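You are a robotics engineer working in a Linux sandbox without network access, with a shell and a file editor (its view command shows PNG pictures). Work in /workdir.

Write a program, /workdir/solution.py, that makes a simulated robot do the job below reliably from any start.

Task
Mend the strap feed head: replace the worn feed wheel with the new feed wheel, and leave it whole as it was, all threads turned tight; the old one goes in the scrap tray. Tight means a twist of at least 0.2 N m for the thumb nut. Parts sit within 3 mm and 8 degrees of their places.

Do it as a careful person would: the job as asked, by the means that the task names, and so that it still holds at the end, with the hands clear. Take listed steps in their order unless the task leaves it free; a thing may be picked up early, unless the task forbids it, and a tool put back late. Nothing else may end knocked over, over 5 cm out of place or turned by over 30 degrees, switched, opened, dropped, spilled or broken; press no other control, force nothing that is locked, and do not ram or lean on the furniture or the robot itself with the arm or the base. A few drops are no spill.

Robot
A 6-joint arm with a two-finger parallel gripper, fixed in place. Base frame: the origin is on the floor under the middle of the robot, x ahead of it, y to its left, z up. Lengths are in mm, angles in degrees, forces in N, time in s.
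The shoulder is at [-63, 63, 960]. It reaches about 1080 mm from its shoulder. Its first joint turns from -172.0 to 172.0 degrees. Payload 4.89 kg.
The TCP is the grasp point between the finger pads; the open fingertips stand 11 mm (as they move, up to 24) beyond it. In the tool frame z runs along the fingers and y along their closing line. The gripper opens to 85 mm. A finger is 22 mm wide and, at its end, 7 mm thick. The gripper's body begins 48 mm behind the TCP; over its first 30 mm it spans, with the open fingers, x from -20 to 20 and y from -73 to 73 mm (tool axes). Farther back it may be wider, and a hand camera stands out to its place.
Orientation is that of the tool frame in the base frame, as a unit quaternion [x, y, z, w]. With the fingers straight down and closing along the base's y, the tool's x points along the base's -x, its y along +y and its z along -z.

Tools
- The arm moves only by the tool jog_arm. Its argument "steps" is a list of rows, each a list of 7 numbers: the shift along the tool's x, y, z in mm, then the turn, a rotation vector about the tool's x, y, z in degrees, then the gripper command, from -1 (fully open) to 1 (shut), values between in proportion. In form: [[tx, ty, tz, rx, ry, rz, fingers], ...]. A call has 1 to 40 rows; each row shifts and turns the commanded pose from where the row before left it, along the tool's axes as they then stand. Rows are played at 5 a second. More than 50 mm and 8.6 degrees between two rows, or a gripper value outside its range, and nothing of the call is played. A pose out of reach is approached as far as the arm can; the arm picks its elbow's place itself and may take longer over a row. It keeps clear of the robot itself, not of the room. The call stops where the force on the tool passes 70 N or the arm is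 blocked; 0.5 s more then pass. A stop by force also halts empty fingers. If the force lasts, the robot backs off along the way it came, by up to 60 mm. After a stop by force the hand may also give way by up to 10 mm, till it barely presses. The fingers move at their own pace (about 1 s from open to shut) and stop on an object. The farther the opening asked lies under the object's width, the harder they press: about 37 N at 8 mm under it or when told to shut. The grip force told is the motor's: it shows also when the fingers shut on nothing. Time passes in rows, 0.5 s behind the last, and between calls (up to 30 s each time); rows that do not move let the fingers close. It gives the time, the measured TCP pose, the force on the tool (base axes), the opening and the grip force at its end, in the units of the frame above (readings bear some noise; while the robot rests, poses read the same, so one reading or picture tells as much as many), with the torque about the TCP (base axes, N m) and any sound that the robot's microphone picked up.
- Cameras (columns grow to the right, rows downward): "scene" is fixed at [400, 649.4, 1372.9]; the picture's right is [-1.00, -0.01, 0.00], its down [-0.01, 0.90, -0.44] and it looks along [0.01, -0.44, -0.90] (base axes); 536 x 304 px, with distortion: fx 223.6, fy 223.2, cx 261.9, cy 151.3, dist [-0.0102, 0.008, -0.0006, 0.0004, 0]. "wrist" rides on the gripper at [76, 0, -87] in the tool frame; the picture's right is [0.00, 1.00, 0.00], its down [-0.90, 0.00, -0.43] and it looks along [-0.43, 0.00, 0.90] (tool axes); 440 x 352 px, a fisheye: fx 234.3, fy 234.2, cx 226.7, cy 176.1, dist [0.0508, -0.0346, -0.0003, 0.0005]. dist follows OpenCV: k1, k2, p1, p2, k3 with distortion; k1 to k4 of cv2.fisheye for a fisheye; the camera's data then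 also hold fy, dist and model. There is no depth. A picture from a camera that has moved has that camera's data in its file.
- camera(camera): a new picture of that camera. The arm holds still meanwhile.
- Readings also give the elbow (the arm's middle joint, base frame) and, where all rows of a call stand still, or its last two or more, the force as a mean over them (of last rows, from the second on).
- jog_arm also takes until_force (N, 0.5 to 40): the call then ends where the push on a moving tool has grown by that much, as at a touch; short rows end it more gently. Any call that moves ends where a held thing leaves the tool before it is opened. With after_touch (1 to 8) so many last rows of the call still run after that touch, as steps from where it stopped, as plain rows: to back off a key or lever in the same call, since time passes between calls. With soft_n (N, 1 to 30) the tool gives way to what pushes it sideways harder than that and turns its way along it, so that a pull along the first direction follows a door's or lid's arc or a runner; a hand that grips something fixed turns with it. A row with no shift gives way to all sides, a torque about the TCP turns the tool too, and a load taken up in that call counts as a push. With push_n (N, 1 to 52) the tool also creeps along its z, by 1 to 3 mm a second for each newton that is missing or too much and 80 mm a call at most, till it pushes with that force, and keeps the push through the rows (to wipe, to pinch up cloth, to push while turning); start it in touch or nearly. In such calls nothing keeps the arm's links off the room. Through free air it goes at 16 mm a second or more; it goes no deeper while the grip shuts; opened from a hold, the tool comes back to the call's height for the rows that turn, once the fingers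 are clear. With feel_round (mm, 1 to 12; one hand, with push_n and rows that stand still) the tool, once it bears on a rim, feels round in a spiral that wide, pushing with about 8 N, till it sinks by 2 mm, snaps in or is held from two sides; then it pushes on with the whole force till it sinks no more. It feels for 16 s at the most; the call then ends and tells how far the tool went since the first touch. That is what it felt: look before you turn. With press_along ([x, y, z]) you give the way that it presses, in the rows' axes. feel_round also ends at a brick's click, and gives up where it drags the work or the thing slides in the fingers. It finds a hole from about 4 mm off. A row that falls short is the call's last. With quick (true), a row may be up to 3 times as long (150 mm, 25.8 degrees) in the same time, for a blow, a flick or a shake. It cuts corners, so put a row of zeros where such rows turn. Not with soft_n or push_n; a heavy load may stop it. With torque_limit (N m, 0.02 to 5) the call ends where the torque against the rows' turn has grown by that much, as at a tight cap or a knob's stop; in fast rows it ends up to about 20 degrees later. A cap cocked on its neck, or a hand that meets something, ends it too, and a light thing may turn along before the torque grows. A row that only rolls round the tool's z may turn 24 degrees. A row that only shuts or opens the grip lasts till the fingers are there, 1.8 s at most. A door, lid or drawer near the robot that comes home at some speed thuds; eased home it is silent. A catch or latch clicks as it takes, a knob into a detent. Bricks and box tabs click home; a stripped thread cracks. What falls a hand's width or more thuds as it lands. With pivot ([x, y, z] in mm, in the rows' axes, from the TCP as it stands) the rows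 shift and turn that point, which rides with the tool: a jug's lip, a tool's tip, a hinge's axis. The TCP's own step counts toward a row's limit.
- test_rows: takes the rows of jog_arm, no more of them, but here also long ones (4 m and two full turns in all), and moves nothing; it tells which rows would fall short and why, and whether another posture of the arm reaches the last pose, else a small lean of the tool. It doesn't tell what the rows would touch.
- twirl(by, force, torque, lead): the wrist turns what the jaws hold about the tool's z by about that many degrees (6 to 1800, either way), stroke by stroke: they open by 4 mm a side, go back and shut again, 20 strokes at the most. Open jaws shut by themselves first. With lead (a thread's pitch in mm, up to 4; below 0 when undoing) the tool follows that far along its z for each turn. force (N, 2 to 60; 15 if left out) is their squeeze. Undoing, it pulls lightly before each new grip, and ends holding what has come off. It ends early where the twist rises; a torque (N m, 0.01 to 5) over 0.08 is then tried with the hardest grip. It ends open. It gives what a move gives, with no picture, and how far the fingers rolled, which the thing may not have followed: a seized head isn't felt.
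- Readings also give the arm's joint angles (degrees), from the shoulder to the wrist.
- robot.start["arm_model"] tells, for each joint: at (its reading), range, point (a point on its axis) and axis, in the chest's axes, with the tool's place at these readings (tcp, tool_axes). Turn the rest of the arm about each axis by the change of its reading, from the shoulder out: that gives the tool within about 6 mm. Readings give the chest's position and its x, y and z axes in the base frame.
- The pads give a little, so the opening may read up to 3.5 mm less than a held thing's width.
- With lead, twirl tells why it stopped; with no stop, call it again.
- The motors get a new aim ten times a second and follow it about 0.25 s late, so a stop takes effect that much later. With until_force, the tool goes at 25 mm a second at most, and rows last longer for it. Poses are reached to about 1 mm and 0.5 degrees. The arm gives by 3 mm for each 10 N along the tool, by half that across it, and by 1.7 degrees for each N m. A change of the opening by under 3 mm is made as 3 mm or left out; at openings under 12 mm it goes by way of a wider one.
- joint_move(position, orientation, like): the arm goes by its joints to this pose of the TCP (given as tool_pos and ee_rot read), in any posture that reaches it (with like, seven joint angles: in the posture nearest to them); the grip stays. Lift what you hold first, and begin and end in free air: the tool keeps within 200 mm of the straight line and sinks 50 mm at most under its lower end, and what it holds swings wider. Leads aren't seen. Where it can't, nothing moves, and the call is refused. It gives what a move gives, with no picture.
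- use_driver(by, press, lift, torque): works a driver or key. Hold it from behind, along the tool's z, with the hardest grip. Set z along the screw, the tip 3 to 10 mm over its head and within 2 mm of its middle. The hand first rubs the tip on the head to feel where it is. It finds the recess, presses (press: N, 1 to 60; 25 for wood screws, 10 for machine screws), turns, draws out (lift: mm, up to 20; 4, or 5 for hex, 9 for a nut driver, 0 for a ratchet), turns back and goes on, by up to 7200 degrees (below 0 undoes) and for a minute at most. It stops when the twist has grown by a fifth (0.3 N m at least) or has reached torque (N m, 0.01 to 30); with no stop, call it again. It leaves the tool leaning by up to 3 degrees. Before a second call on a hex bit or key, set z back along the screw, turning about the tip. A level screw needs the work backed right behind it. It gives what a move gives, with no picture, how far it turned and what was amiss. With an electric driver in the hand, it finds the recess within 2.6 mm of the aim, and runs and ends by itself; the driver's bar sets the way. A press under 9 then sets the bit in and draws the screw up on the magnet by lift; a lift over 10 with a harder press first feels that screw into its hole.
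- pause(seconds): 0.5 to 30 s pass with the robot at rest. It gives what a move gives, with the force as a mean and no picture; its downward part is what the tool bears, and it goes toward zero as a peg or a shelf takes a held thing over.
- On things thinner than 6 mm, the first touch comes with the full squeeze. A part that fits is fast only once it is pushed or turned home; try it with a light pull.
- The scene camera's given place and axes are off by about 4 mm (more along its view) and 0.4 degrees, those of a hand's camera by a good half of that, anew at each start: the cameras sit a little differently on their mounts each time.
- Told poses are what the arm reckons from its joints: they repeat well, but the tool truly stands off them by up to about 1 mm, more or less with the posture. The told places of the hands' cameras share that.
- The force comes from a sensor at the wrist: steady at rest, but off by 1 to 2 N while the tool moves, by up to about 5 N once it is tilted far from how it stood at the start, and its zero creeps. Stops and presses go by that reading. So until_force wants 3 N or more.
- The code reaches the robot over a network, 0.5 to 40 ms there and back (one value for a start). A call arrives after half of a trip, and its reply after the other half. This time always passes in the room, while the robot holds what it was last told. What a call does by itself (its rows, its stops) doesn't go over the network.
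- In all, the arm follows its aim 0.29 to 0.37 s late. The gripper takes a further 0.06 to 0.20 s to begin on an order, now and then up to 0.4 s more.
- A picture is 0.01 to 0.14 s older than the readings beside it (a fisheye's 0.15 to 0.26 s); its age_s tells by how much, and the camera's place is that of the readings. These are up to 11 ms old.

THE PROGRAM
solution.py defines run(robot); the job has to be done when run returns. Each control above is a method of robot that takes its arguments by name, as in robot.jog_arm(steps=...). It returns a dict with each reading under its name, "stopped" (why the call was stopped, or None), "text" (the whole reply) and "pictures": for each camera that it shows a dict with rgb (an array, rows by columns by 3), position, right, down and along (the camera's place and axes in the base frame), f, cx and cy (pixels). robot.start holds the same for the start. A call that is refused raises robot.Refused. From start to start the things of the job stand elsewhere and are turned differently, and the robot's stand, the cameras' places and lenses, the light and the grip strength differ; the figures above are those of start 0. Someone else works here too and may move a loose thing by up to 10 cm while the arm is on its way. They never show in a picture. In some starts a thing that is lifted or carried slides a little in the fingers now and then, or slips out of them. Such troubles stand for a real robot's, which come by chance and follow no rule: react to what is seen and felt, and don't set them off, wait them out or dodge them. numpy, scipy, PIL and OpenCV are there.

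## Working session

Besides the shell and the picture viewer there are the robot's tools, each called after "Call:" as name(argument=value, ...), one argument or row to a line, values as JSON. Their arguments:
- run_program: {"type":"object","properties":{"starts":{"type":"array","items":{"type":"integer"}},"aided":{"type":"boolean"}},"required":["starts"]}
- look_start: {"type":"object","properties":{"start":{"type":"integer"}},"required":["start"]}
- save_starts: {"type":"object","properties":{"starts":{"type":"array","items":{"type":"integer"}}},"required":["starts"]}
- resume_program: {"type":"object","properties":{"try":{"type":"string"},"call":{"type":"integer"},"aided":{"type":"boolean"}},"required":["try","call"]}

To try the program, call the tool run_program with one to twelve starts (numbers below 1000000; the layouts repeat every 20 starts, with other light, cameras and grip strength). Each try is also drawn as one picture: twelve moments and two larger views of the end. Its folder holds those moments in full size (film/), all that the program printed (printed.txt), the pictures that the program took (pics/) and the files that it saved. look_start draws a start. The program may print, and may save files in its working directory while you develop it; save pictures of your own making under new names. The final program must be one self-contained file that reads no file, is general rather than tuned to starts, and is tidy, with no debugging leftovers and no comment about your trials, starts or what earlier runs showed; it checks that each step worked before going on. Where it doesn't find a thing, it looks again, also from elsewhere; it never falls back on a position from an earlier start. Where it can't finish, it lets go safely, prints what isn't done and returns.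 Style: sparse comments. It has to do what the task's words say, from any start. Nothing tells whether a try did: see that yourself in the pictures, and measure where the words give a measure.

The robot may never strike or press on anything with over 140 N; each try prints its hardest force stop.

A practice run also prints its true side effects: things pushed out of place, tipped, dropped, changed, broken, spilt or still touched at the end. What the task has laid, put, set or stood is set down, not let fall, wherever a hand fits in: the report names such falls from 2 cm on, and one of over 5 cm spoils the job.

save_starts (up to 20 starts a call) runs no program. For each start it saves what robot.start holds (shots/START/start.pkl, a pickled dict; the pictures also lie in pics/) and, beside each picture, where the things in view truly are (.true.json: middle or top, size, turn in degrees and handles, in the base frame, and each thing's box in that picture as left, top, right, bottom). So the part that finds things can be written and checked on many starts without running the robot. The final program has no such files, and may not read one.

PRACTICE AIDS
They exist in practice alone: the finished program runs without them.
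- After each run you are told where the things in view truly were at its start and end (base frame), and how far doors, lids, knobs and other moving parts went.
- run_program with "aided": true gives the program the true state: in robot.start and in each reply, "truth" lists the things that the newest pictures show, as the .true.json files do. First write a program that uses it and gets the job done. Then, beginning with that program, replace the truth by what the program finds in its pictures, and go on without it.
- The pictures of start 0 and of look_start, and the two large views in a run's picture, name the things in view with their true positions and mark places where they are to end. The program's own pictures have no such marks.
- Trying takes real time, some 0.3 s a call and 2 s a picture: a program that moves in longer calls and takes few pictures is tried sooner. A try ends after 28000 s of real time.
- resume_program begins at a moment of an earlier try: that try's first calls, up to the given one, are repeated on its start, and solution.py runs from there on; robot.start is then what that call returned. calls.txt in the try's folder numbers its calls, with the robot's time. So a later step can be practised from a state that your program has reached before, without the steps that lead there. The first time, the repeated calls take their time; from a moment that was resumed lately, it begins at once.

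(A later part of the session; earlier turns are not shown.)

```bash
cd /workdir; sed -n 380,800p dev/s3_job.py
```

```text
        arm.move(pose[:3] + above - (0, 0, 6), yaw + change, exact=True)
        if arm.lower(pose[2] + kind.grip, 6, 4) or not self.shut_on(part):
            return False
        if self.look_at_held() > 3:
            self.let_go()
            return False
        return True

    def turn_up(self, part):
        """Turns a part that lies tilted towards upright, by as much as one grip allows."""
        heading, radius = bearing(part.pose)
        lean = float(np.clip(part.tilt - CAMERA_HIGH, 0, CAMERA_LOW))

        def room(yaw):
            reachable = radius < 740 or abs(wrap(yaw - heading)) < 100
            return reachable * self.room(part, *self.leaning_grip(part, part.pose, part.tilt, yaw, lean, lean))
        yaw = max(heading + np.array([0, 45, -45, 90, -90, 135, -135]), key=room) if part.tilt == 180 else part.pose[3] + 180
        lean *= room(yaw) > 5
        self.relay(part, yaw, lean, min(part.tilt, CAMERA_HIGH + lean))

    @staticmethod
    def leaning_grip(part, pose, tilt, yaw, lean, first_lean):
        """(TCP, yaw, tilt) of a leaning hand that took the part by its waist at first_lean, clear of the table."""
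        kind = part.kind
        height, angle = kind.lying(part.tilt)[1], math.radians(first_lean)
        aside = -6 if first_lean and height < 10 else 0
        depth = min(6, (height - 1.5 - (11 + aside) * math.sin(angle)) / math.cos(angle))
        waist = (aside, 0, depth - np.interp(kind.width, (26, 56), (23.8, 19.8)))
        frame = hand_frame(yaw, leaning(lean, yaw))
        return pose[:3] + (0, 0, kind.lying(tilt)[1]) - frame.apply(waist), yaw, leaning(lean, yaw)

    def relay(self, part, yaw, lean, turn):
        """Takes a part with a leaning hand, tips it away from the camera by turn and sets it on a free spot."""
        arm, kind = self.arm, part.kind
        part.upset = bool(part.tilt)
        tool, yaw, tilt = self.leaning_grip(part, part.pose, part.tilt, yaw, lean, lean)
        arm.rise()
        arm.move([*tool[:2], TRAVEL], yaw, tilt if turn else None, self.grasp_gap(kind))
        arm.move(tool + (0, 0, 36), yaw, tilt, exact=True)
        if arm.lower(tool[2], 6, 4, tilt) or not self.shut_on(part, kind.height if part.tilt else None):
            part.upset = True
            return
        self.draw_up(15, 35, tilt)
        arm.rise()
        spot = self.free_spot(part)
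        choices = [self.leaning_grip(part, spot, part.tilt - turn, bearing(spot)[0] + side, lean - turn, lean)
                   for side in (90, -90)]
        tool, new_yaw, tilt = max(choices, key=lambda choice: self.room(part, *choice))
        arm.move([*tool[:2], TRAVEL], new_yaw, tilt)
        arm.move(tool + (0, 0, 24), new_yaw, tilt)
        arm.lower(tool[2] - 8, 4, 1.5, tilt)
        part.pose = np.array([*spot[:3], part.pose[3] + new_yaw - yaw])
        self.let_go()
        arm.rise()

    def set_down(self, pose, yaw):
        """Lowers the held part to the pose and lets go; false, still holding, if something is in the way."""
        arm, part = self.arm, self.held
        self.carry_over(pose, yaw)
        target = self.tool_pose(pose, yaw)
        arm.move(target + (0, 0, 50), yaw)
        if arm.lower(target[2] + 6, 6, 4) and self.held_pose()[2] > pose[2] + 22:
            return False
        arm.lower(target[2] - 8, 4, 1.2)
        x, y, z, yaw = self.held_pose()
        part.pose = np.array([x, y, pose[2], yaw])
        part.upset |= abs(z - pose[2]) > 3.5
        self.let_go()
        arm.rise()
        return True

    def park(self):
        part = self.held
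        for _ in range(4):
            spot = self.free_spot(part)
            if self.set_down(spot, spot[3] - self.hold[3] if part.kind is GUARD else bearing(spot)[0]):
                return True
            grid, room = self.table
            self.table = grid, np.minimum(room, np.linalg.norm(grid[..., :2] - spot[:2], axis=-1) - 30)
        raise Trouble('the %s could not be put down' % part.name)

    def with_part(self, part, put, take_off=None):
        """Takes a part and puts it in its place; takes it afresh if it slides, slips out or does not go in."""
        for attempt in range(8):
            try:
                if part.mounted:
                    take_off()
                else:
                    self.pick_up(part)
                if put():
                    return
                part.upset = attempt > 0
                if self.held:
                    self.park()
            except Lost:
                print('The %s has got away; looking for it.' % part.name)
                part.mounted, part.upset = False, True
                if self.held:
                    part.pose = np.array([*self.held_pose()[:2], TABLE, self.held_pose()[3]])
                    self.let_go(20)
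        raise Trouble('the %s could not be put in its place' % part.name)

    # ------------------------------------------------------------ taking apart

    def grip_mounted(self, part, yaw, gap):
        arm = self.arm
        target = part.pose[:3] + (0, 0, part.kind.grip)
        arm.rise()
        arm.move([*target[:2], TRAVEL], yaw, gap=gap)
        arm.move(target + (0, 0, 24), yaw, exact=True)
        if arm.lower(target[2], 8, 4) or not self.shut_on(part):
            raise Lost()

    def comes_away(self):
        """Pulls lightly: a nut that is on its thread pulls back."""
        self.arm.jog([(0, 0, -3.5, 0, 0, 0), STILL, STILL])
        return self.arm.force[2] > -4.0

    def regrip_nut(self, nut, z, spin):
        """Opens, rolls the wrist round to the given joint angle and closes on the nut again."""
        self.let_go(9)
        self.arm.move([*nut.pose[:2], z + NUT.grip], bearing(nut.pose)[0] - spin)
        if not self.shut_on(nut):
            raise Lost()

    def unscrew(self, nut):
        arm, z = self.arm, NUT_SEAT
        self.grip_mounted(nut, bearing(nut.pose)[0] - 165, NUT.width + 14)
        arm.jog(rolls(-15, most=3))
        for _ in range(14):
            angle = -165 - arm.spin
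            arm.jog(rolls(angle, angle / 360 * THREAD_PITCH))
            z -= angle / 360 * THREAD_PITCH
            if self.comes_away() and not arm.feel(arm.aim + (0, 0, 12), 7, 3):
                nut.mounted = False
                return
            self.regrip_nut(nut, min(z, NUT_SEAT + 7), 165)
        raise Trouble('a thumb nut did not come off')

    def lift_off(self, part, yaw, gap, force):
        """Grips a part on the head and draws it straight up."""
        self.grip_mounted(part, yaw, gap)
        if part.kind is not GUARD:
            self.arm.move([*self.arm.position[:2], self.arm.aim[2]])
        self.draw_up(40, force)
        part.mounted = False

    def guard_yaw(self):
        heading = bearing(self.head)[0]
        return min(self.head[3] + 90, self.head[3] - 90, key=lambda yaw: abs(wrap(yaw - heading)))

    def scrap(self):
        """Sets the held wheel down in the tray."""
        arm, tray = self.arm, self.tray
        for _ in range(5):
            last = tray.pose
            heading = bearing(last)[0]
            self.find(tray, self.view_from(last[:2] + turned((75, 0), heading), TRAVEL + 50), 200)
            if distance(tray.pose, last) > 40:
                continue
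            floor = np.array([*tray.pose[:2], TABLE + 4, 0])
            yaw = heading + wrap(tray.pose[3] + 90 - heading, 180)
            self.carry_over(floor, yaw)
            arm.move(self.tool_pose(floor, yaw) + (0, 0, 50), yaw)
            if self.in_tray(arm.look(), floor) and self.set_down(floor, yaw):
                return self.in_tray(arm.look(), self.worn.pose)
        return False

    @staticmethod
    def in_tray(view, pose):
        """Whether the tray's colour shows round a wheel at this place, on the side that the hand leaves free."""
        ring = circle(42, 4, 1)[:, :3] + pose[:3]
        rgb, inside = view.colours(ring[None])
        facing = (ring[:, :2] - pose[:2]) @ (view.position[:2] - pose[:2]) > 0
        return bool(coloured(rgb, TRAY)[0, facing].mean() > 0.6)

    # ------------------------------------------------------------ putting together

    def line_up(self, seat, above, yaw=None):
        """Brings the held part over its seat; false if it has slid in the fingers."""
        def tool_yaw():
            wanted = seat[3] - self.hold[3] if yaw is None else yaw
            return seat[3] + wrap(wanted - seat[3], WHEEL.symmetry) if self.held.kind is WHEEL else wanted

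        self.carry_over(seat, tool_yaw())
        self.arm.move(self.tool_pose(seat, tool_yaw()) + (0, 0, above + 14), tool_yaw())
        if self.look_at_held() > 1.5:
            return False
        self.arm.move(self.tool_pose(seat, tool_yaw()) + (0, 0, above), tool_yaw(), exact=True)
        return True

    def sinks_to(self, z, force=5):
        """Lowers the held part until it touches; true if its underside got down to z."""
        self.arm.lower(z - 6 - self.hold[2], force, 1.5)
        return self.held_pose()[2] < z

    def feel_in(self, z):
        self.arm.jog([STILL] * 2, push_n=8, feel_round=4)
        return self.held_pose()[2] < z or self.sinks_to(z)

    def fit_wheel(self):
        arm, seat = self.arm, self.on_head(0, 0, WHEEL_SEAT)
        for _ in range(2):
            if not self.line_up(seat, 38):
                break
            yaw = arm.attitude()[0]
            if not self.sinks_to(WHEEL_SEAT + 2, 8) and self.held_pose()[2] > CAP_SEAT + 3:
                self.feel_in(CAP_SEAT + 3)
            for turn in (4, -4, 11, -11):
                if WHEEL_SEAT + 2 < self.held_pose()[2] < CAP_SEAT + 3:
                    arm.jog(rolls(arm.attitude()[0] - yaw - turn, most=1), push_n=8, torque_limit=0.1)
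                    self.sinks_to(WHEEL_SEAT + 2, 12)
            if self.held_pose()[2] < WHEEL_SEAT + 2:
                return self.leave_mounted(seat, 12)
        return False

    def fit_cap(self):
        arm, seat = self.arm, self.on_head(0, 0, CAP_SEAT)
        for _ in range(2):
            if not self.line_up(seat, 18, self.head[3]):
                break
            if self.sinks_to(CAP_SEAT + 4.5, 4) or self.feel_in(CAP_SEAT + 4.5):
                arm.lower(arm.aim[2] - 12, 20, 0.8)
                if 'snap' in arm.reading['text'] or self.held_pose()[2] < CAP_SEAT + 1:
                    return self.leave_mounted(seat, 16)
        return False

    def fit_guard(self):
        seat = self.on_head(HANDLE_X, 0, GUARD_SEAT)
        for _ in range(2):
            if not self.line_up(seat, 26):
                break
            if self.sinks_to(GUARD_SEAT + 3) or self.feel_in(GUARD_SEAT + 3):
                return self.leave_mounted(seat, 18)
        return False

    def leave_mounted(self, seat, room):
        self.held.pose, self.held.mounted = seat, True
        self.let_go(room)
        self.arm.rise()
        return True

    def start_thread(self):
        """Sets the held nut on the stud under it and turns it until it resists a pull."""
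        arm = self.arm
        if not (self.sinks_to(NUT_SEAT + 9.5, 4) or self.feel_in(NUT_SEAT + 9.5)):
            return False
        pivot = [-float(self.hold[0]), float(self.hold[1]), 0.0]
        for _ in range(2):
            if self.held_pose()[2] < NUT_SEAT + 4.3:
                break
            arm.jog([(0, 0, (3 - arm.force[2]) * GIVE[2], 0, 0, 0)])
            arm.jog(rolls(160, 160 / 360 * THREAD_PITCH, most=8), pivot=pivot, torque_limit=0.15)
            arm.jog([(0, 0, -max(arm.force[2], 0) * GIVE[2], 0, 0, 0)])
            if not self.comes_away():
                return True
            self.sinks_to(NUT_SEAT + 9.5, 4)
        return False

    def fit_nut(self, nut, seat):
        for _ in range(2):
            if not self.line_up(seat, 20, bearing(seat)[0] + 165):
                break
            if self.start_thread():
                nut.pose, nut.mounted = seat, True
                return self.screw_tight(nut)
        return False

    def screw_tight(self, nut):
        """Runs the nut down in long strokes and tightens it until the twist has twice risen to the torque."""
        arm, z, torque = self.arm, NUT_SEAT + 6, TIGHTENING
        for _ in range(14):
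            self.regrip_nut(nut, max(z, NUT_SEAT), -165)
            seated = arm.jog(rolls(330, 330 / 360 * THREAD_PITCH), torque_limit=0.12)
            z -= (arm.spin + 165) / 360 * THREAD_PITCH
            if seated:
                self.regrip_nut(nut, max(z, NUT_SEAT), 0)
                if arm.twirl(120, torque) and arm.twirl(60, torque):
                    return self.leave_mounted(nut.pose, 12)
                torque = max(torque - 0.035, LEAST_TIGHTENING)
        raise Trouble('a thumb nut did not get tight')

    def inspect(self):
        pose = find_head(self.view_from(self.on_head(-100, 0, 0), 1000, self.head[3]), self.head)
        if pose is None or distance(pose, self.guard.pose) > 6:
            raise Trouble('the head does not look closed')

    # ------------------------------------------------------------ the whole

    def steps(self):
        """The names and the actions of the steps, in the order of the leaflet."""
        def off(part, put, yaw, gap, force):
            return lambda: self.with_part(part, put, lambda: self.lift_off(part, yaw(), gap, force))

        def undo(nut):
            return lambda: self.with_part(nut, self.park, lambda: self.unscrew(nut))

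        def screw_on(nut, index):
            return lambda: self.with_part(nut, lambda: self.fit_nut(nut, self.stud(index)))

        return [('find the feed head', self.find_the_head),
                ('find the new wheel and the tray', self.survey),
                ('measure the head', self.measure_head),
                ('undo the first thumb nut', undo(self.nuts[0])),
                ('undo the second thumb nut', undo(self.nuts[1])),
                ('take the guard off', off(self.guard, self.park, self.guard_yaw, 42, 20)),
                ('pull the shaft cap off', off(self.cap, self.park, lambda: self.head[3], 42, 35)),
                ('put the worn wheel in the tray', off(self.worn, self.scrap, lambda: self.head[3], 70, 25)),
                ('fit the new wheel', lambda: self.with_part(self.wheel, self.fit_wheel)),
                ('press the shaft cap on', lambda: self.with_part(self.cap, self.fit_cap)),
                ('put the guard on', lambda: self.with_part(self.guard, self.fit_guard)),
                ('screw the first thumb nut tight', screw_on(self.nuts[0], 0)),
                ('screw the second thumb nut tight', screw_on(self.nuts[1], 1)),
                ('check the closed head', self.inspect)]

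    def withdraw(self):
        """Puts down whatever is held and takes the hand away."""
        if self.held and not self.held.mounted:
            try:
                self.park()
            except (Trouble, Lost) as trouble:
                print('while letting go: %s' % trouble)
        if self.held:
            self.let_go()
        self.arm.rise(960)


def run(robot):
    job = Job(robot)
    steps = job.steps()
    for index, (name, step) in enumerate(steps):
        try:
            step()
        except (Trouble, robot.Refused) as trouble:
            print('Stopped: %s. Not done: %s.' % (trouble, '; '.join(name for name, _ in steps[index:])))
            break
    else:
        print('The feed wheel is replaced and the head is closed.')
    job.withdraw()
```

```bash
cd /workdir; cat dev/dbg.py dev/inj.py dev/lg.sh dev/build.sh dev/summ.py; ls runs/022_start43; tail -n 40 runs/022_start43/printed.txt
```

```text
# ---- development logging
import json as _json, traceback as _tb, pickle as _pk
np.set_printoptions(suppress=True, linewidth=220, precision=2)
_log = open('log.txt', 'w'); _state = {'n': 0, 'depth': 0}
def _L(*a): print(' ' * _state['depth'], *a, file=_log, flush=True)
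def _fmt(v):
    if isinstance(v, Part): return '<%s %s t%d%s>' % (v.name, v.pose, v.tilt, ' upset' * bool(v.upset))
    if isinstance(v, View): return '<view>'
    if callable(v): return '<f>'
    if isinstance(v, list): return ' '.join(_fmt(x) for x in v[:4])
    if isinstance(v, tuple): return '(' + ' '.join(_fmt(x) for x in v) + ')'
    if isinstance(v, float): return '%.2f' % v
    return str(v)
def _trace(cls, name):
    f = getattr(cls, name); static = isinstance(cls.__dict__[name], staticmethod)
    def g(*a, **k):
        _L('>', name, *[_fmt(v) for v in (a if static else a[1:])]); _state['depth'] += 1
        try: r = f(*a, **k)
        finally: _state['depth'] -= 1
        _L('<', name, _fmt(r), *([] if static else ['hold', a[0].hold if a[0].held else None, 'at', a[0].held_pose() if a[0].held else None])); return r
    setattr(cls, name, staticmethod(g) if static else g)
for _n in list(Job.__dict__):
    if callable(getattr(Job, _n)) and not _n.startswith('_') and _n not in _QUIET: _trace(Job, _n)
_fit_kind = fit_kind; _state['ex'] = []
def fit_kind(views, kind, rough, slack, depth, tilts, last_yaw):
    r = _fit_kind(views, kind, rough, slack, depth, tilts, last_yaw); _L('fit_kind', len(views), _fmt(r))
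    if len(views) > 1:
        _state['ex'].append(([(v.picture, v.position, v.axes) for v in views], kind.grip, rough, depth, _state.get('truth'), _state['n'])); _pk.dump(_state['ex'], open('ex.pkl', 'wb'))
    return r
class _Spy:
    def __init__(s, r): s.r = r; s.start = r.start; s.Refused = r.Refused
    def jog_arm(s, **k):
        _state['n'] += 1; r = s.r.jog_arm(**k); st = np.array(k['steps'])
        extra = [x for x in r['text'].split('\n') if x.split(':')[0] not in ('time_s','tool_pos','ee_rot','ft_force','moment','finger_gap','grasp_force','joint angles','elbow','chest position','chest axes',"joints allow a turn about the tool's z of",'mean force','truth') and not x.startswith('stopped')]
        _L('#%d t%.0f' % (_state['n'], r['time_s']), 'n%d dz%.1f rz%.0f' % (len(st), st[:, 2].sum(), st[:, 5].sum()), {a: b for a, b in k.items() if a != 'steps'} or '', 'p', r['tool_pos'], 'F', r['ft_force'], 'Mz', r['moment'][2], 'gap', r['finger_gap'], round(r['grasp_force']), 'j', round(r['joint angles'][-1]), (r['stopped'] or '')[:70], [x[:150] for x in extra] or '')
        return r
    def twirl(s, **k):
        _state['n'] += 1; r = s.r.twirl(**k)
        _L('#%d t%.0f TWIRL' % (_state['n'], r['time_s']), k, [x for x in r['text'].split('\n') if x.split(':')[0] in ('fingers rolled','strokes','stopped','heard','tool_pos')]); return r
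    def camera(s, **k):
        _state['n'] += 1; r = s.r.camera(**k); _state['truth'] = r.get('truth')
        _L('#%d PIC' % _state['n'], '; '.join('%s %s y%s t%s' % (t['name'][:7], t.get('centre') or t.get('top'), t.get('yaw'), t.get('tilt')) for t in r.get('truth') or []))
        return r
_run = run
_init = Job.__init__
def _init2(self, robot): _init(self, robot); _state['job'] = self
Job.__init__ = _init2
def run(robot):
    try: _run(_Spy(robot))
    except Exception: print(_tb.format_exc()[-900:])
    j = _state['job']; _L('END head', j.head, 'cam', j.arm.camera_error); _pk.dump((j.head, j.arm.camera_error), open('cal.pkl', 'wb')); print('t', j.arm.reading['time_s'], 'calls', _state['n'])

_carry=Job.carry_over
def _carry2(self,pose,yaw):
    st=_state
    if 'rng' not in st: st['rng']=np.random.default_rng(int(self.arm.robot.start['pictures']['wrist']['rgb'].sum())+_SEED); st['done']=set()
    key=(id(self.held),self.wheel.mounted)
    if key not in st['done']:
        st['done'].add(key)
        if st['rng'].random()<_P.get(self.held.name[:4],0):
            arm=self.arm; arm.rise(); f=st['rng'].uniform(*_F)
            a,b=arm.aim[:2].copy(),self.tool_pose(pose,yaw)[:2]
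            if distance(a,self.head)>distance(b,self.head): a,b=b,a
            xy=a+f*(b-a); arm.move([*xy,TRAVEL],None,leaning(st['rng'].uniform(-12,12),arm.attitude()[0]))
            _L('INJECT',self.held.name,'%.2f'%f,turned(xy-self.head[:2],-self.head[3]))
            w=arm.held_width; arm.held_width=None; arm.set_gap(w+6); arm.held_width=w; arm.set_gap(0)
    _carry(self,pose,yaw)
Job.carry_over=_carry2
#!/bin/bash
# condensed log: lg.sh run pattern-of-names
grep -E "${2:-(> (relay|examine|turn_up|pick_up|park)|< (examine|shut_on|grip_up)|fit_kind|stopped|heard)}" /workdir/runs/$1/log.txt | sed 's/  */ /g; s/ hold None at None//' | cut -c1-${3:-150}
#!/bin/bash
cd /workdir
cat dev/s1_vision.py dev/s2_arm.py dev/s3_job.py > dev/sol.py
if [ "$1" = final ]; then cp dev/sol.py solution.py; else
 (cat dev/sol.py; echo "_QUIET=('on_head','stud','bare','explains','obstacles','grasp_gap','held_pose','tool_pose','steps','guard_yaw','view_from','carry_over','set_head','swing_to','let_go','support','levels','box','room','colour_test','leaning_grip','lookouts')"; cat dev/dbg.py $1) > solution.py; fi
python3 -m py_compile solution.py && wc -l dev/sol.py
import sys,re,glob
for d in sorted(sum([glob.glob(a) for a in sys.argv[1:]],[])):
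    try: L=open(d+'/log.txt').read().split('\n')
    except: continue
    o=[]; strokes=0; name=''
    for i,l in enumerate(L):
        t=l.strip()
        if 'rz330' in t and 'torque' in t or re.search(r'rz-3[13]',t) and 'gap 2' in t: strokes+=1
        if t.startswith('> with_part'): o.append('|'+t.split('<')[1][:2])
        if t.startswith('< unscrew'): o.append('u%d'%strokes); strokes=0
        if 'TWIRL' in t: o.append(('%ds '%strokes if strokes else '')+'T'+re.search(r'rolled: (\S+?)\.',t).group(1)+('' if 'rose to the torque' in t else '!')); strokes=0
        if t.startswith('> feel_in'): o.append('feel')
        if t.startswith('< start_thread F'): o.append('nothread')
        if t.startswith('< line_up F'): o.append('SLID')
        if t.startswith('< grip_upright F'): o.append('nogrip')
        if t.startswith('< set_down F'): o.append('noset')
        if t.startswith('< examine'):
            m=re.search(r'\] (\d+) (\S+)\)',L[i-1]); o.append('ex'+t[10]+('%s:%s'%m.groups() if m else ''))
        if t.startswith('> relay'): o.append('relay')
        if 'push_n' in t and 'feel' not in t: o.append('tw')
        if 'left the tool' in t: o.append('SLIP@%d'%float(re.search(r'p \[\S+ \S+ (\S+)\]',t).group(1)))
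        if t.startswith('INJECT'): o.append('DROP'+re.sub(r'\.\d*| (?= )','',t[t.index('['):]))
        if 'thud' in t: o.append('thud')
        if 'crack' in t: o.append('CRACK')
        m=re.match(r'< look_at_held (\S+) hold \[(.*?)\]',t)
        if m:
            h=[float(x) for x in m.group(2).split()]
            if abs(h[0])>1.4 or abs(h[1])>2: o.append('h(%.1f,%.1f)'%tuple(h[:2]))
    g=re.findall(r'gap 25\.\d (\d+)',' '.join(L))
    print(d.split('start')[1],'g'+(g[0] if g else '-'),' '.join(o))
cal.pkl
calls.txt
film
film.png
log.txt
pics
printed.txt
solution.py
Stopped: the arm was stopped on its way: out of reach. Not done: undo the second thumb nut; take the guard off; pull the shaft cap off; put the worn wheel in the tray; fit the new wheel; press the shaft cap on; put the guard on; screw the first thumb nut tight; screw the second thumb nut tight; check the closed head.
t 229.4 calls 112
```

```bash
cd /workdir; tail -n 40 runs/022_start43/log.txt | cut -c1-420
```

```text
   < regrip_nut None hold [  0.     0.   -28.5  171.72] at [629.3   67.7  815.4    0.21]
   #96 t199 n14 dz-0.9 rz-330  p [629.4, 67.5, 844.9] F [1.4, -0.4, 0.2] Mz 0.01 gap 25.6 44 j -165  
   > comes_away
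    #97 t200 n3 dz-3.5 rz0  p [629.4, 67.5, 844.9] F [1.4, -0.5, -9.0] Mz 0.05 gap 25.6 43 j -165  
   < comes_away False hold [  0.     0.   -28.5  171.72] at [629.4  67.5 816.4 329.7]
   > regrip_nut <thumb nut [629.17  67.61 809.     0.03] t0> 814.46 165
    #98 t202 n1 dz0.0 rz0  p [629.5, 67.5, 844.9] F [0.9, -0.2, -0.1] Mz 0.03 gap 35.2 0 j -165  
    #99 t206 n16 dz3.9 rz330  p [629.3, 67.5, 844.8] F [0.7, -0.1, -0.1] Mz 0.01 gap 35.2 0 j 165  
    > shut_on <thumb nut [629.17  67.61 809.     0.03] t0>
     #100 t207 n1 dz0.0 rz0  p [629.3, 67.6, 844.9] F [0.9, -0.2, 0.1] Mz 0.01 gap 25.6 44 j 165  
    < shut_on True hold [  0.     0.   -28.5  171.77] at [629.3   67.6  816.4    0.15]
   < regrip_nut None hold [  0.     0.   -28.5  171.77] at [629.3   67.6  816.4    0.15]
   #101 t211 n14 dz-0.9 rz-330  p [629.1, 67.8, 845.5] F [0.1, -0.1, 0.1] Mz 0.03 gap 25.6 44 j -165  
   > comes_away
    #102 t212 n3 dz-3.5 rz0  p [628.9, 67.7, 849.5] F [0.6, 0.2, -1.0] Mz 0.02 gap 25.6 44 j -165  
   < comes_away True hold [  0.     0.   -28.5  171.77] at [628.9   67.7  821.   329.63]
   #103 t213 n4 dz-12.0 rz0 {'until_force': 7} p [629.2, 67.7, 861.8] F [0.7, 0.0, -1.1] Mz 0.0 gap 25.6 44 j -165  
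  < unscrew None hold [  0.     0.   -28.5  171.77] at [629.2   67.7  833.3  329.63]
  > park
   > free_spot <thumb nut [629.17  67.61 809.     0.03] t0>
   < free_spot [505.25 -25.15 740.     0.03] hold [  0.     0.   -28.5  171.77] at [629.2   67.7  833.3  329.63]
   > set_down [505.25 -25.15 740.     0.03] -20.72
    #104 t214 n2 dz-20.2 rz0  p [629.2, 67.8, 881.8] F [0.4, 0.0, -1.2] Mz -0.01 gap 25.6 44 j -165  
    #105 t216 n7 dz3.0 rz-0  p [527.7, -6.9, 881.0] F [0.4, 0.4, -1.0] Mz 0.0 gap 25.6 44 j -175  ['out of reach, approached as far as the arm can: row 6 (row 6: joint 6 at its end (1 is at the shoulder); short by 21.0 mm and 1.0 degrees)']
 > withdraw
  > park
   > free_spot <thumb nut [629.17  67.61 809.     0.03] t0>
   < free_spot [505.25 -25.15 740.     0.03] hold [  0.     0.   -28.5  171.77] at [527.7   -6.9  852.5  329.38]
   > set_down [505.25 -25.15 740.     0.03] -20.72
    #106 t219 n10 dz2.2 rz178  p [505.3, -25.0, 879.5] F [0.5, 0.3, -0.9] Mz -0.01 gap 25.6 44 j 0  
    #107 t221 n4 dz61.2 rz0  p [505.0, -24.7, 819.0] F [0.5, -0.1, -1.1] Mz 0.02 gap 25.6 44 j 0  
    #108 t224 n12 dz44.2 rz0 {'until_force': 6} p [505.7, -24.9, 773.9] F [0.8, -0.1, -0.9] Mz 0.02 gap 25.2 44 j 0  
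    #109 t225 n12 dz14.0 rz0 {'until_force': 4} p [505.7, -25.0, 770.4] F [0.5, 0.3, 0.5] Mz 0.02 gap 25.2 44 j 0 stopped in row 5: the force on the tool changed by as much as was aske 
    #110 t227 n1 dz0.0 rz0  p [505.8, -25.0, 770.4] F [0.4, -0.2, 0.2] Mz 0.03 gap 42.4 0 j 0  
    #111 t228 n4 dz-109.7 rz-0  p [505.7, -25.0, 880.3] F [0.8, -0.4, -0.6] Mz -0.01 gap 42.4 0 j 0  
   < set_down True hold None at None
  < park True hold None at None
  #112 t229 n3 dz-79.8 rz-0  p [506.4, -25.4, 960.0] F [-0.2, -0.3, -0.6] Mz 0.01 gap 42.4 0 j 0  
 < withdraw None hold None at None
 END head [629.13 149.61 740.     0.03] cam [ 1.75  2.61  0.98 -0.01 -0.04 -0.2 ]
```

```bash
cd /workdir; cat runs/022_start46/printed.txt; dev/lg.sh 022_start46 '(INJECT|> (relay|examine|turn_up|pick_up|park)|< (examine|shut_on|grip_up|free_spot)|fit_kind|stopped|heard|PIC)' 330 | tail -n 60
```

```text
The thumb nut has got away; looking for it.
Stopped: row 3 steps farther than a row can; nothing moved. Not done: undo the second thumb nut; take the guard off; pull the shaft cap off; put the worn wheel in the tray; fit the new wheel; press the shaft cap on; put the guard on; screw the first thumb nut tight; screw the second thumb nut tight; check the closed head.
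t 338.0 calls 174
 < shut_on True hold [ 0. 0. -28.5 157.03] at [ 750.2 -351.9 809.1 -44.87]
 < shut_on True hold [ 0. 0. -28.5 157.06] at [ 750.3 -351.8 810.2 -44.95]
 < shut_on True hold [ 0. 0. -28.5 157.06] at [ 750.2 -351.8 811.6 -44.95]
 < shut_on True hold [ 0. 0. -28.5 156.98] at [ 750.1 -351.7 812.8 -44.7]
 < shut_on True hold [ 0. 0. -28.5 157.1] at [ 750. -351.8 814.5 -45.05]
 < shut_on True hold [ 0. 0. -28.5 157.06] at [ 750.1 -351.7 815.1 -44.95]
 < shut_on True hold [ 0. 0. -28.5 157.03] at [ 749.9 -351.7 816.3 -44.87]
 > park
 < free_spot [ 753.63 -204.06 740. -44.93] hold [ 0. 0. -28.5 157.03] at [ 749.7 -351.5 833.3 284.83]
 #63 t122 n12 dz14.0 rz0 {'until_force': 4} p [753.9, -204.1, 770.0] F [0.0, -0.1, 0.0] Mz 0.01 gap 25.7 40 j 0 stopped in row 8: the force on the tool changed by as much as was aske 
 < shut_on True hold [ 0. 0. -28.5 169.75] at [ 633.6 -467.3 809.8 -45.16]
 < shut_on True hold [ 0. 0. -28.5 169.66] at [ 633.8 -467.5 811.4 -44.89]
 < shut_on True hold [ 0. 0. -28.5 169.66] at [ 633.7 -467.3 811.8 -44.89]
 < shut_on True hold [ 0. 0. -28.5 169.66] at [ 634.4 -467.9 813.5 -44.89]
 < shut_on True hold [ 0. 0. -28.5 169.66] at [ 634.1 -467.7 813.8 -44.89]
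 < shut_on True hold [ 0. 0. -28.5 169.73] at [ 634. -467.7 815. -45.08]
 < shut_on True hold [ 0. 0. -28.5 169.66] at [ 633.9 -467.7 816.2 -44.78]
 > park
 < free_spot [ 564.13 -529.33 740. -44.93] hold [ 0. 0. -28.5 169.66] at [ 634.3 -467.9 833. 284.73]
 INJECT thumb nut 0.76 [ -4.75 -152.69]
 #106 t218 n1 dz0.0 rz0 p [580.4, -514.4, 881.2] F [-0.1, 0.7, -0.1] Mz 0.01 gap 32.4 0 j -171 ['heard: thud']
 > pick_up <thumb nut [ 580.4 -514.4 740. 284.87] t0 upset>
 #110 PIC feed wh [867.0, -150.0, 750.0] y-155.0 t0; guard [681.0, -398.0, 815.0] y-135.0 t8; shaft c [692.0, -409.0, 791.0] y-135.0 t0; thumb n [754.0, -203.0, 748.0] y-140.0 t0; thumb n [543.0, -412.0, 748.0] y144.0 t180; worn fe [692.0, -409.0, 773.0] y-135.0 t0; scrap t [427.0, -514.0, 744.0] y-105.0 tNone; scrap t [427.0, -
 > examine <thumb nut [ 580.4 -514.4 740. 284.87] t0 upset> [ 542.4 -412.4 740. 0. ]
 #113 PIC feed wh [867.0, -150.0, 750.0] y-155.0 t0; guard [681.0, -398.0, 815.0] y-135.0 t8; shaft c [692.0, -409.0, 791.0] y-135.0 t0; thumb n [754.0, -203.0, 748.0] y-140.0 t0; thumb n [543.0, -412.0, 748.0] y144.0 t180; worn fe [692.0, -409.0, 773.0] y-135.0 t0; scrap t [427.0, -514.0, 744.0] y-105.0 tNone; scrap t [427.0, -
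 #115 PIC feed wh [867.0, -150.0, 750.0] y-155.0 t0; guard [681.0, -398.0, 815.0] y-135.0 t8; shaft c [692.0, -409.0, 791.0] y-135.0 t0; thumb n [754.0, -203.0, 748.0] y-140.0 t0; thumb n [543.0, -412.0, 748.0] y144.0 t180; worn fe [692.0, -409.0, 773.0] y-135.0 t0; scrap t [427.0, -514.0, 744.0] y-105.0 tNone; scrap t [427.0, -
 #117 PIC feed wh [867.0, -150.0, 750.0] y-155.0 t0; guard [681.0, -398.0, 815.0] y-135.0 t8; shaft c [692.0, -409.0, 791.0] y-135.0 t0; thumb n [754.0, -203.0, 748.0] y-140.0 t0; thumb n [543.0, -412.0, 748.0] y144.0 t180; worn fe [692.0, -409.0, 773.0] y-135.0 t0; scrap t [427.0, -514.0, 744.0] y-105.0 tNone; scrap t [427.0, -
 fit_kind 3 ([ 542.4 -412.75 740. 0. ] 180 0.52)
 < examine True
 > turn_up <thumb nut [ 542.4 -412.75 740. 0. ] t180>
 > relay <thumb nut [ 542.4 -412.75 740. 0. ] t180> -52.74 33.00 80.00
 < shut_on True hold [ 0. 0. -28.5 52.74] at [ 538.1 -407.4 738.8 -0.02]
 < free_spot [ 422.7 -359.62 740. -44.93] hold [ 0. 0. -28.5 52.74] at [ 537.8 -406.6 851.2 -0.02]
 #127 t256 n22 dz21.8 rz-0 {'until_force': 4} p [441.1, -349.6, 764.3] F [0.9, 0.0, 0.1] Mz -0.02 gap 25.2 40 j -61 stopped in row 19: the force on the tool changed by as much as was ask 
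 #131 PIC feed wh [867.0, -150.0, 750.0] y-155.0 t0; guard [681.0, -398.0, 815.0] y-135.0 t8; shaft c [692.0, -409.0, 791.0] y-135.0 t0; thumb n [754.0, -203.0, 748.0] y-140.0 t0; thumb n [428.0, -357.0, 753.0] y-60.0 t90; worn fe [692.0, -409.0, 773.0] y-135.0 t0; scrap t [427.0, -514.0, 744.0] y-105.0 tNone; scrap t [427.0, -5
 > examine <thumb nut [ 422.7 -359.62 740. 82.77] t180 upset> [ 426.7 -357.62 740. 0. ]
 #134 PIC feed wh [867.0, -150.0, 750.0] y-155.0 t0; guard [681.0, -398.0, 815.0] y-135.0 t8; shaft c [692.0, -409.0, 791.0] y-135.0 t0; thumb n [754.0, -203.0, 748.0] y-140.0 t0; thumb n [428.0, -357.0, 753.0] y-60.0 t90; worn fe [692.0, -409.0, 773.0] y-135.0 t0; scrap t [427.0, -514.0, 744.0] y-105.0 tNone; scrap t [427.0, -5
 #136 PIC feed wh [867.0, -150.0, 750.0] y-155.0 t0; guard [681.0, -398.0, 815.0] y-135.0 t8; shaft c [692.0, -409.0, 791.0] y-135.0 t0; thumb n [754.0, -203.0, 748.0] y-140.0 t0; thumb n [428.0, -357.0, 753.0] y-60.0 t90; worn fe [692.0, -409.0, 773.0] y-135.0 t0; scrap t [427.0, -514.0, 744.0] y-105.0 tNone; scrap t [427.0, -5
 #138 PIC feed wh [867.0, -150.0, 750.0] y-155.0 t0; guard [681.0, -398.0, 815.0] y-135.0 t8; shaft c [692.0, -409.0, 791.0] y-135.0 t0; thumb n [754.0, -203.0, 748.0] y-140.0 t0; thumb n [428.0, -357.0, 753.0] y-60.0 t90; worn fe [692.0, -409.0, 773.0] y-135.0 t0; scrap t [427.0, -514.0, 744.0] y-105.0 tNone; scrap t [427.0, -5
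 fit_kind 3 ([ 428.6 -358.21 740. -16.88] 44 0.21)
 < examine True
 > turn_up <thumb nut [ 428.6 -358.21 740. -16.88] t44>
 > relay <thumb nut [ 428.6 -358.21 740. -16.88] t44> 163.12 0.00 44
 < shut_on True hold [ 0. 0. -28.5 179.98] at [ 428.8 -358.5 742.1 -16.82]
 < free_spot [ 422.7 -359.62 740. -44.93] hold [ 0. 0. -28.5 179.98] at [ 428.6 -357.6 851.6 -16.82]
 #148 t296 n22 dz23.1 rz-0 {'until_force': 4} p [433.5, -353.5, 769.0] F [0.9, -0.3, 0.5] Mz -0.05 gap 25.2 40 j -64 stopped in row 15: the force on the tool changed by as much as was ask 
 #152 PIC feed wh [867.0, -150.0, 750.0] y-155.0 t0; guard [681.0, -398.0, 815.0] y-135.0 t8; shaft c [692.0, -409.0, 791.0] y-135.0 t0; thumb n [754.0, -203.0, 748.0] y-140.0 t0; thumb n [416.0, -367.0, 753.0] y180.0 t90; worn fe [692.0, -409.0, 773.0] y-135.0 t0; scrap t [427.0, -514.0, 744.0] y-105.0 tNone; scrap t [427.0, -5
 > examine <thumb nut [ 422.7 -359.62 740. -149.97] t44 upset> [ 414.7 -367.62 740. 0. ]
 #155 PIC feed wh [867.0, -150.0, 750.0] y-155.0 t0; guard [681.0, -398.0, 815.0] y-135.0 t8; shaft c [692.0, -409.0, 791.0] y-135.0 t0; thumb n [754.0, -203.0, 748.0] y-140.0 t0; thumb n [416.0, -367.0, 753.0] y180.0 t90; worn fe [692.0, -409.0, 773.0] y-135.0 t0; scrap t [427.0, -514.0, 744.0] y-105.0 tNone; scrap t [427.0, -5
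 #157 PIC feed wh [867.0, -150.0, 750.0] y-155.0 t0; guard [681.0, -398.0, 815.0] y-135.0 t8; shaft c [692.0, -409.0, 791.0] y-135.0 t0; thumb n [754.0, -203.0, 748.0] y-140.0 t0; thumb n [416.0, -367.0, 753.0] y180.0 t90; worn fe [692.0, -409.0, 773.0] y-135.0 t0; scrap t [427.0, -514.0, 744.0] y-105.0 tNone; scrap t [427.0, -5
 #159 PIC feed wh [867.0, -150.0, 750.0] y-155.0 t0; guard [681.0, -398.0, 815.0] y-135.0 t8; shaft c [692.0, -409.0, 791.0] y-135.0 t0; thumb n [754.0, -203.0, 748.0] y-140.0 t0; thumb n [416.0, -367.0, 753.0] y180.0 t90; worn fe [692.0, -409.0, 773.0] y-135.0 t0; scrap t [427.0, -514.0, 744.0] y-105.0 tNone; scrap t [427.0, -5
 fit_kind 3 ([ 416.41 -364.89 740. 91.88] 90 0.35)
 < examine True
 > turn_up <thumb nut [ 416.41 -364.89 740. 91.88] t90>
 > relay <thumb nut [ 416.41 -364.89 740. 91.88] t90> 271.88 33.00 80.00
 < shut_on True hold [ 0. 0. -28.5 180. ] at [ 415.9 -355. 738.9 91.86]
 < free_spot [ 417.05 -359.62 740. -44.93] hold [ 0. 0. -28.5 180. ] at [ 415.8 -354.8 851.3 91.86]
 > park
 < free_spot [ 417.05 -359.62 740. -44.93] hold [ 0. 0. -28.5 180. ] at [ 415.8 -354.8 851.3 91.86]
 #171 t334 n12 dz14.0 rz0 {'until_force': 4} p [416.8, -358.9, 772.2] F [0.6, 0.3, -0.1] Mz 0.0 gap 25.2 40 j 0 stopped in row 4: the force on the tool changed by as much as was aske 
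```

```bash
cd /workdir; grep PIC runs/022_start46/log.txt | sed -E 's/^ *(#[0-9]+) PIC.*(scrap t [^;]*;).*(scrap t [^;]*)/\1 \2 \3/' | cut -c1-160; sed -n '/INJECT/,$p' runs/022_start46/log.txt | grep -E '#[0-9]+ t' | cut -c1-200 | tail -n 62
```

```text
#3 scrap t [446.0, -518.0, 744.0] y-115.0 tNone; scrap t [446.0, -518.0, 757.0] y-115.0 t0
#5 scrap t [446.0, -518.0, 744.0] y-115.0 tNone; scrap t [446.0, -518.0, 757.0] y-115.0 t0
#8 scrap t [446.0, -518.0, 744.0] y-115.0 tNone; scrap t [446.0, -518.0, 757.0] y-115.0 t0
#10 scrap t [446.0, -518.0, 744.0] y-115.0 tNone; scrap t [446.0, -518.0, 757.0] y-115.0 t0
#12 scrap t [446.0, -518.0, 744.0] y-115.0 tNone; scrap t [446.0, -518.0, 757.0] y-115.0 t0
#14 scrap t [446.0, -518.0, 744.0] y-115.0 tNone; scrap t [446.0, -518.0, 757.0] y-115.0 t0
#16 scrap t [446.0, -518.0, 744.0] y-115.0 tNone; scrap t [446.0, -518.0, 757.0] y-115.0 t0; leaflet [954.0, -561.0, 873.0] y-140.0 t0
#18 scrap t [446.0, -518.0, 744.0] y-115.0 tNone; scrap t [446.0, -518.0, 757.0] y-115.0 t0; leaflet [954.0, -561.0, 873.0] y-140.0 t0
#20 scrap t [446.0, -518.0, 744.0] y-115.0 tNone; scrap t [446.0, -518.0, 757.0] y-115.0 t0
#110 scrap t [427.0, -514.0, 744.0] y-105.0 tNone; scrap t [427.0, -514.0, 757.0] y-105.0 t0; leaflet [954.0, -561.0, 873.0] y-140.0 t0
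#113 scrap t [427.0, -514.0, 744.0] y-105.0 tNone; scrap t [427.0, -514.0, 757.0] y-105.0 t0; leaflet [954.0, -561.0, 873.0] y-140.0 t0
#115 scrap t [427.0, -514.0, 744.0] y-105.0 tNone; scrap t [427.0, -514.0, 757.0] y-105.0 t0; leaflet [954.0, -561.0, 873.0] y-140.0 t0
#117 scrap t [427.0, -514.0, 744.0] y-105.0 tNone; scrap t [427.0, -514.0, 757.0] y-105.0 t0; leaflet [954.0, -561.0, 873.0] y-140.0 t0
#131 scrap t [427.0, -514.0, 744.0] y-105.0 tNone; scrap t [427.0, -514.0, 757.0] y-105.0 t0
#134 scrap t [427.0, -514.0, 744.0] y-105.0 tNone; scrap t [427.0, -514.0, 757.0] y-105.0 t0
#136 scrap t [427.0, -514.0, 744.0] y-105.0 tNone; scrap t [427.0, -514.0, 757.0] y-105.0 t0
#138 scrap t [427.0, -514.0, 744.0] y-105.0 tNone; scrap t [427.0, -514.0, 757.0] y-105.0 t0
#152 scrap t [427.0, -514.0, 744.0] y-105.0 tNone; scrap t [427.0, -514.0, 757.0] y-105.0 t0
#155 scrap t [427.0, -514.0, 744.0] y-105.0 tNone; scrap t [427.0, -514.0, 757.0] y-105.0 t0
#157 scrap t [427.0, -514.0, 744.0] y-105.0 tNone; scrap t [427.0, -514.0, 757.0] y-105.0 t0
#159 scrap t [427.0, -514.0, 744.0] y-105.0 tNone; scrap t [427.0, -514.0, 757.0] y-105.0 t0
    #106 t218 n1 dz0.0 rz0  p [580.4, -514.4, 881.2] F [-0.1, 0.7, -0.1] Mz 0.01 gap 32.4 0 j -171  ['heard: thud']
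    #107 t220 n1 dz0.0 rz0  p [580.4, -514.4, 881.2] F [-0.3, 0.7, -0.2] Mz -0.01 gap 0.0 30 j -171  
  #108 t221 n1 dz0.0 rz0  p [580.4, -514.4, 881.2] F [0.0, 0.7, -0.1] Mz 0.0 gap 45.6 0 j -171  
    #109 t224 n11 dz-39.2 rz170  p [580.6, -514.0, 921.3] F [0.1, 0.2, -0.4] Mz -0.03 gap 85.2 0 j 0  
     #111 t227 n8 dz40.2 rz107  p [542.3, -412.2, 880.8] F [0.0, -0.5, 0.0] Mz 0.0 gap 54.5 0 j 110  
     #112 t228 n2 dz36.2 rz-0  p [542.2, -412.1, 844.4] F [0.3, 0.9, -0.4] Mz 0.0 gap 54.5 0 j 110  
     #114 t230 n7 dz0.1 rz-110  p [542.5, -412.6, 844.4] F [0.3, 0.7, 0.0] Mz 0.0 gap 54.5 0 j 0  
     #116 t232 n7 dz0.1 rz-110  p [542.4, -412.8, 844.5] F [0.6, 0.5, 0.1] Mz -0.01 gap 54.5 0 j -110  
     #118 t235 n2 dz-35.9 rz0  p [542.2, -412.4, 880.1] F [0.7, 0.7, -0.7] Mz -0.02 gap 54.5 0 j -110  
     #119 t238 n12 dz-1.8 rz110  p [538.1, -406.9, 881.3] F [0.7, -0.1, -1.2] Mz -0.05 gap 46.3 0 j 0  
     #120 t239 n3 dz64.4 rz-0  p [538.2, -406.9, 803.3] F [0.2, 0.7, -0.7] Mz -0.04 gap 46.3 0 j 0  
     #121 t242 n9 dz30.2 rz0 {'until_force': 6} p [538.1, -407.4, 767.2] F [0.9, 0.3, -0.3] Mz -0.06 gap 46.3 0 j 0  
      #122 t243 n1 dz0.0 rz0  p [538.1, -407.4, 767.3] F [1.0, 0.4, -0.2] Mz -0.07 gap 25.2 40 j 0  
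      #123 t245 n5 dz-12.6 rz0 {'until_force': 35} p [538.2, -407.4, 781.6] F [0.5, 0.4, -1.1] Mz -0.07 gap 25.2 40 j 0  
     #124 t246 n5 dz-81.8 rz0  p [537.8, -406.6, 879.7] F [0.1, 0.0, -2.2] Mz -0.03 gap 25.2 40 j 0  
     #125 t250 n17 dz-10.7 rz-96  p [441.1, -349.0, 880.1] F [0.8, -0.6, -0.4] Mz -0.1 gap 25.2 40 j -61  
     #126 t252 n5 dz62.5 rz-0  p [441.1, -349.3, 788.5] F [0.9, -0.5, -0.5] Mz -0.09 gap 25.2 39 j -61  
     #127 t256 n22 dz21.8 rz-0 {'until_force': 4} p [441.1, -349.6, 764.3] F [0.9, 0.0, 0.1] Mz -0.02 gap 25.2 40 j -61 stopped in row 19: the force on the tool changed by as much as was ask 
     #128 t258 n1 dz0.0 rz0  p [441.1, -349.6, 764.3] F [0.6, 0.1, -0.3] Mz -0.02 gap 42.5 0 j -61  
     #129 t259 n4 dz-79.1 rz0  p [441.7, -349.3, 880.7] F [0.8, 0.5, -0.8] Mz -0.02 gap 42.5 0 j -61  
    #130 t263 n14 dz-26.0 rz90  p [423.2, -359.2, 920.1] F [0.2, 0.6, -0.8] Mz -0.01 gap 85.2 0 j 0  
     #132 t265 n7 dz40.0 rz109  p [426.9, -357.6, 879.8] F [0.3, 0.6, -0.2] Mz -0.01 gap 54.5 0 j 110  
     #133 t266 n3 dz69.9 rz0  p [426.7, -357.7, 810.2] F [0.0, 0.1, 0.0] Mz 0.01 gap 54.5 0 j 110  
     #135 t268 n7 dz0.0 rz-110  p [426.8, -357.6, 810.4] F [0.5, 0.1, 0.0] Mz 0.0 gap 54.5 0 j 0  
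     #137 t270 n7 dz0.1 rz-110  p [426.8, -357.6, 809.7] F [-0.7, 0.4, 0.1] Mz 0.0 gap 54.5 0 j -110  
     #139 t274 n3 dz-70.1 rz-0  p [426.8, -357.4, 879.9] F [-0.2, 0.5, -0.9] Mz -0.04 gap 54.5 0 j -110  
     #140 t277 n13 dz-0.0 rz247  p [428.7, -357.9, 879.7] F [0.2, 0.2, -0.6] Mz -0.02 gap 46.3 0 j 138  
     #141 t278 n3 dz73.6 rz-0  p [428.6, -358.3, 806.0] F [0.0, 0.7, 0.0] Mz -0.01 gap 46.3 0 j 138  
     #142 t281 n9 dz35.9 rz0 {'until_force': 6} p [428.8, -358.5, 770.6] F [0.2, 0.5, -0.2] Mz 0.0 gap 46.3 0 j 138  
      #143 t282 n1 dz0.0 rz0  p [428.8, -358.5, 770.6] F [0.0, 0.4, -0.1] Mz 0.0 gap 25.2 39 j 138  
      #144 t284 n5 dz-15.0 rz0 {'until_force': 35} p [428.7, -358.3, 785.4] F [0.5, 0.7, -0.6] Mz -0.01 gap 25.2 39 j 138  
     #145 t286 n5 dz-94.6 rz0  p [428.6, -357.6, 880.1] F [0.3, 0.5, -1.3] Mz -0.01 gap 25.2 40 j 138  
     #146 t290 n19 dz-2.1 rz-227  p [433.6, -353.7, 879.5] F [0.9, -0.3, -1.3] Mz -0.07 gap 25.2 40 j -64  
     #147 t292 n5 dz66.7 rz-0  p [433.1, -353.5, 787.5] F [0.4, -0.2, 0.2] Mz -0.04 gap 25.2 40 j -64  
     #148 t296 n22 dz23.1 rz-0 {'until_force': 4} p [433.5, -353.5, 769.0] F [0.9, -0.3, 0.5] Mz -0.05 gap 25.2 40 j -64 stopped in row 15: the force on the tool changed by as much as was ask 
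     #149 t297 n1 dz0.0 rz0  p [433.5, -353.5, 769.1] F [0.9, -0.2, 0.3] Mz -0.06 gap 42.0 0 j -64  
     #150 t298 n4 dz-80.2 rz0  p [433.7, -353.2, 880.4] F [0.4, -0.1, -0.5] Mz -0.04 gap 42.0 0 j -64  
    #151 t302 n13 dz-30.6 rz90  p [422.4, -359.7, 920.3] F [0.0, 0.7, -0.6] Mz -0.02 gap 85.2 0 j 0  
     #153 t304 n8 dz40.1 rz111  p [415.3, -367.3, 880.2] F [0.1, 1.0, 0.2] Mz 0.0 gap 54.0 0 j 110  
     #154 t305 n3 dz70.1 rz0  p [415.1, -367.5, 810.3] F [0.0, 0.5, 0.0] Mz 0.01 gap 54.0 0 j 110  
     #156 t307 n7 dz0.1 rz-110  p [415.2, -367.3, 810.3] F [0.1, 0.7, 0.1] Mz 0.0 gap 54.0 0 j 0  
     #158 t310 n7 dz0.1 rz-110  p [414.7, -368.0, 809.8] F [0.7, 0.2, -0.4] Mz -0.01 gap 54.0 0 j -110  
     #160 t313 n3 dz-70.0 rz0  p [414.5, -367.4, 879.9] F [0.0, 0.9, -0.5] Mz -0.01 gap 54.0 0 j -110  
     #161 t316 n14 dz-3.1 rz137  p [416.0, -354.7, 879.9] F [1.3, 0.2, -0.5] Mz -0.11 gap 46.1 0 j 32  
     #162 t318 n3 dz64.2 rz-0  p [416.2, -355.2, 803.6] F [0.9, 0.1, -0.5] Mz -0.07 gap 46.1 0 j 32  
     #163 t320 n10 dz30.2 rz-0 {'until_force': 6} p [415.9, -355.1, 767.4] F [0.5, -0.2, 0.0] Mz -0.04 gap 46.1 0 j 32  
      #164 t322 n1 dz0.0 rz0  p [415.9, -355.0, 767.4] F [0.3, -0.3, -0.1] Mz -0.02 gap 25.2 40 j 32  
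      #165 t324 n5 dz-12.6 rz-0 {'until_force': 35} p [415.9, -354.9, 782.3] F [0.8, 0.4, -1.7] Mz -0.09 gap 25.2 40 j 32  
     #166 t325 n5 dz-81.7 rz0  p [415.8, -354.8, 879.8] F [0.8, -0.7, -1.8] Mz -0.08 gap 25.2 40 j 32  
    #168 t328 n10 dz1.4 rz-28  p [417.2, -359.1, 879.7] F [0.3, -0.3, -1.0] Mz -0.01 gap 25.2 40 j 0  
    #169 t330 n4 dz61.4 rz-0  p [417.2, -359.2, 818.0] F [0.8, 0.4, -0.6] Mz 0.0 gap 25.2 39 j 0  
    #170 t333 n11 dz43.9 rz-0 {'until_force': 6} p [417.0, -358.8, 774.5] F [0.8, 0.2, -0.7] Mz 0.01 gap 25.2 40 j 0  
    #171 t334 n12 dz14.0 rz0 {'until_force': 4} p [416.8, -358.9, 772.2] F [0.6, 0.3, -0.1] Mz 0.0 gap 25.2 40 j 0 stopped in row 4: the force on the tool changed by as much as was aske 
    #172 t335 n1 dz0.0 rz0  p [416.8, -358.8, 772.2] F [0.5, 0.4, -0.2] Mz 0.0 gap 42.5 0 j 0  
    #173 t337 n4 dz-107.8 rz-0  p [417.2, -359.0, 880.1] F [0.3, 0.8, -0.5] Mz -0.01 gap 42.5 0 j 0  
  #174 t338 n3 dz-79.9 rz0  p [417.2, -358.8, 960.3] F [-0.3, 0.4, -0.4] Mz -0.02 gap 42.5 0 j 0  
```

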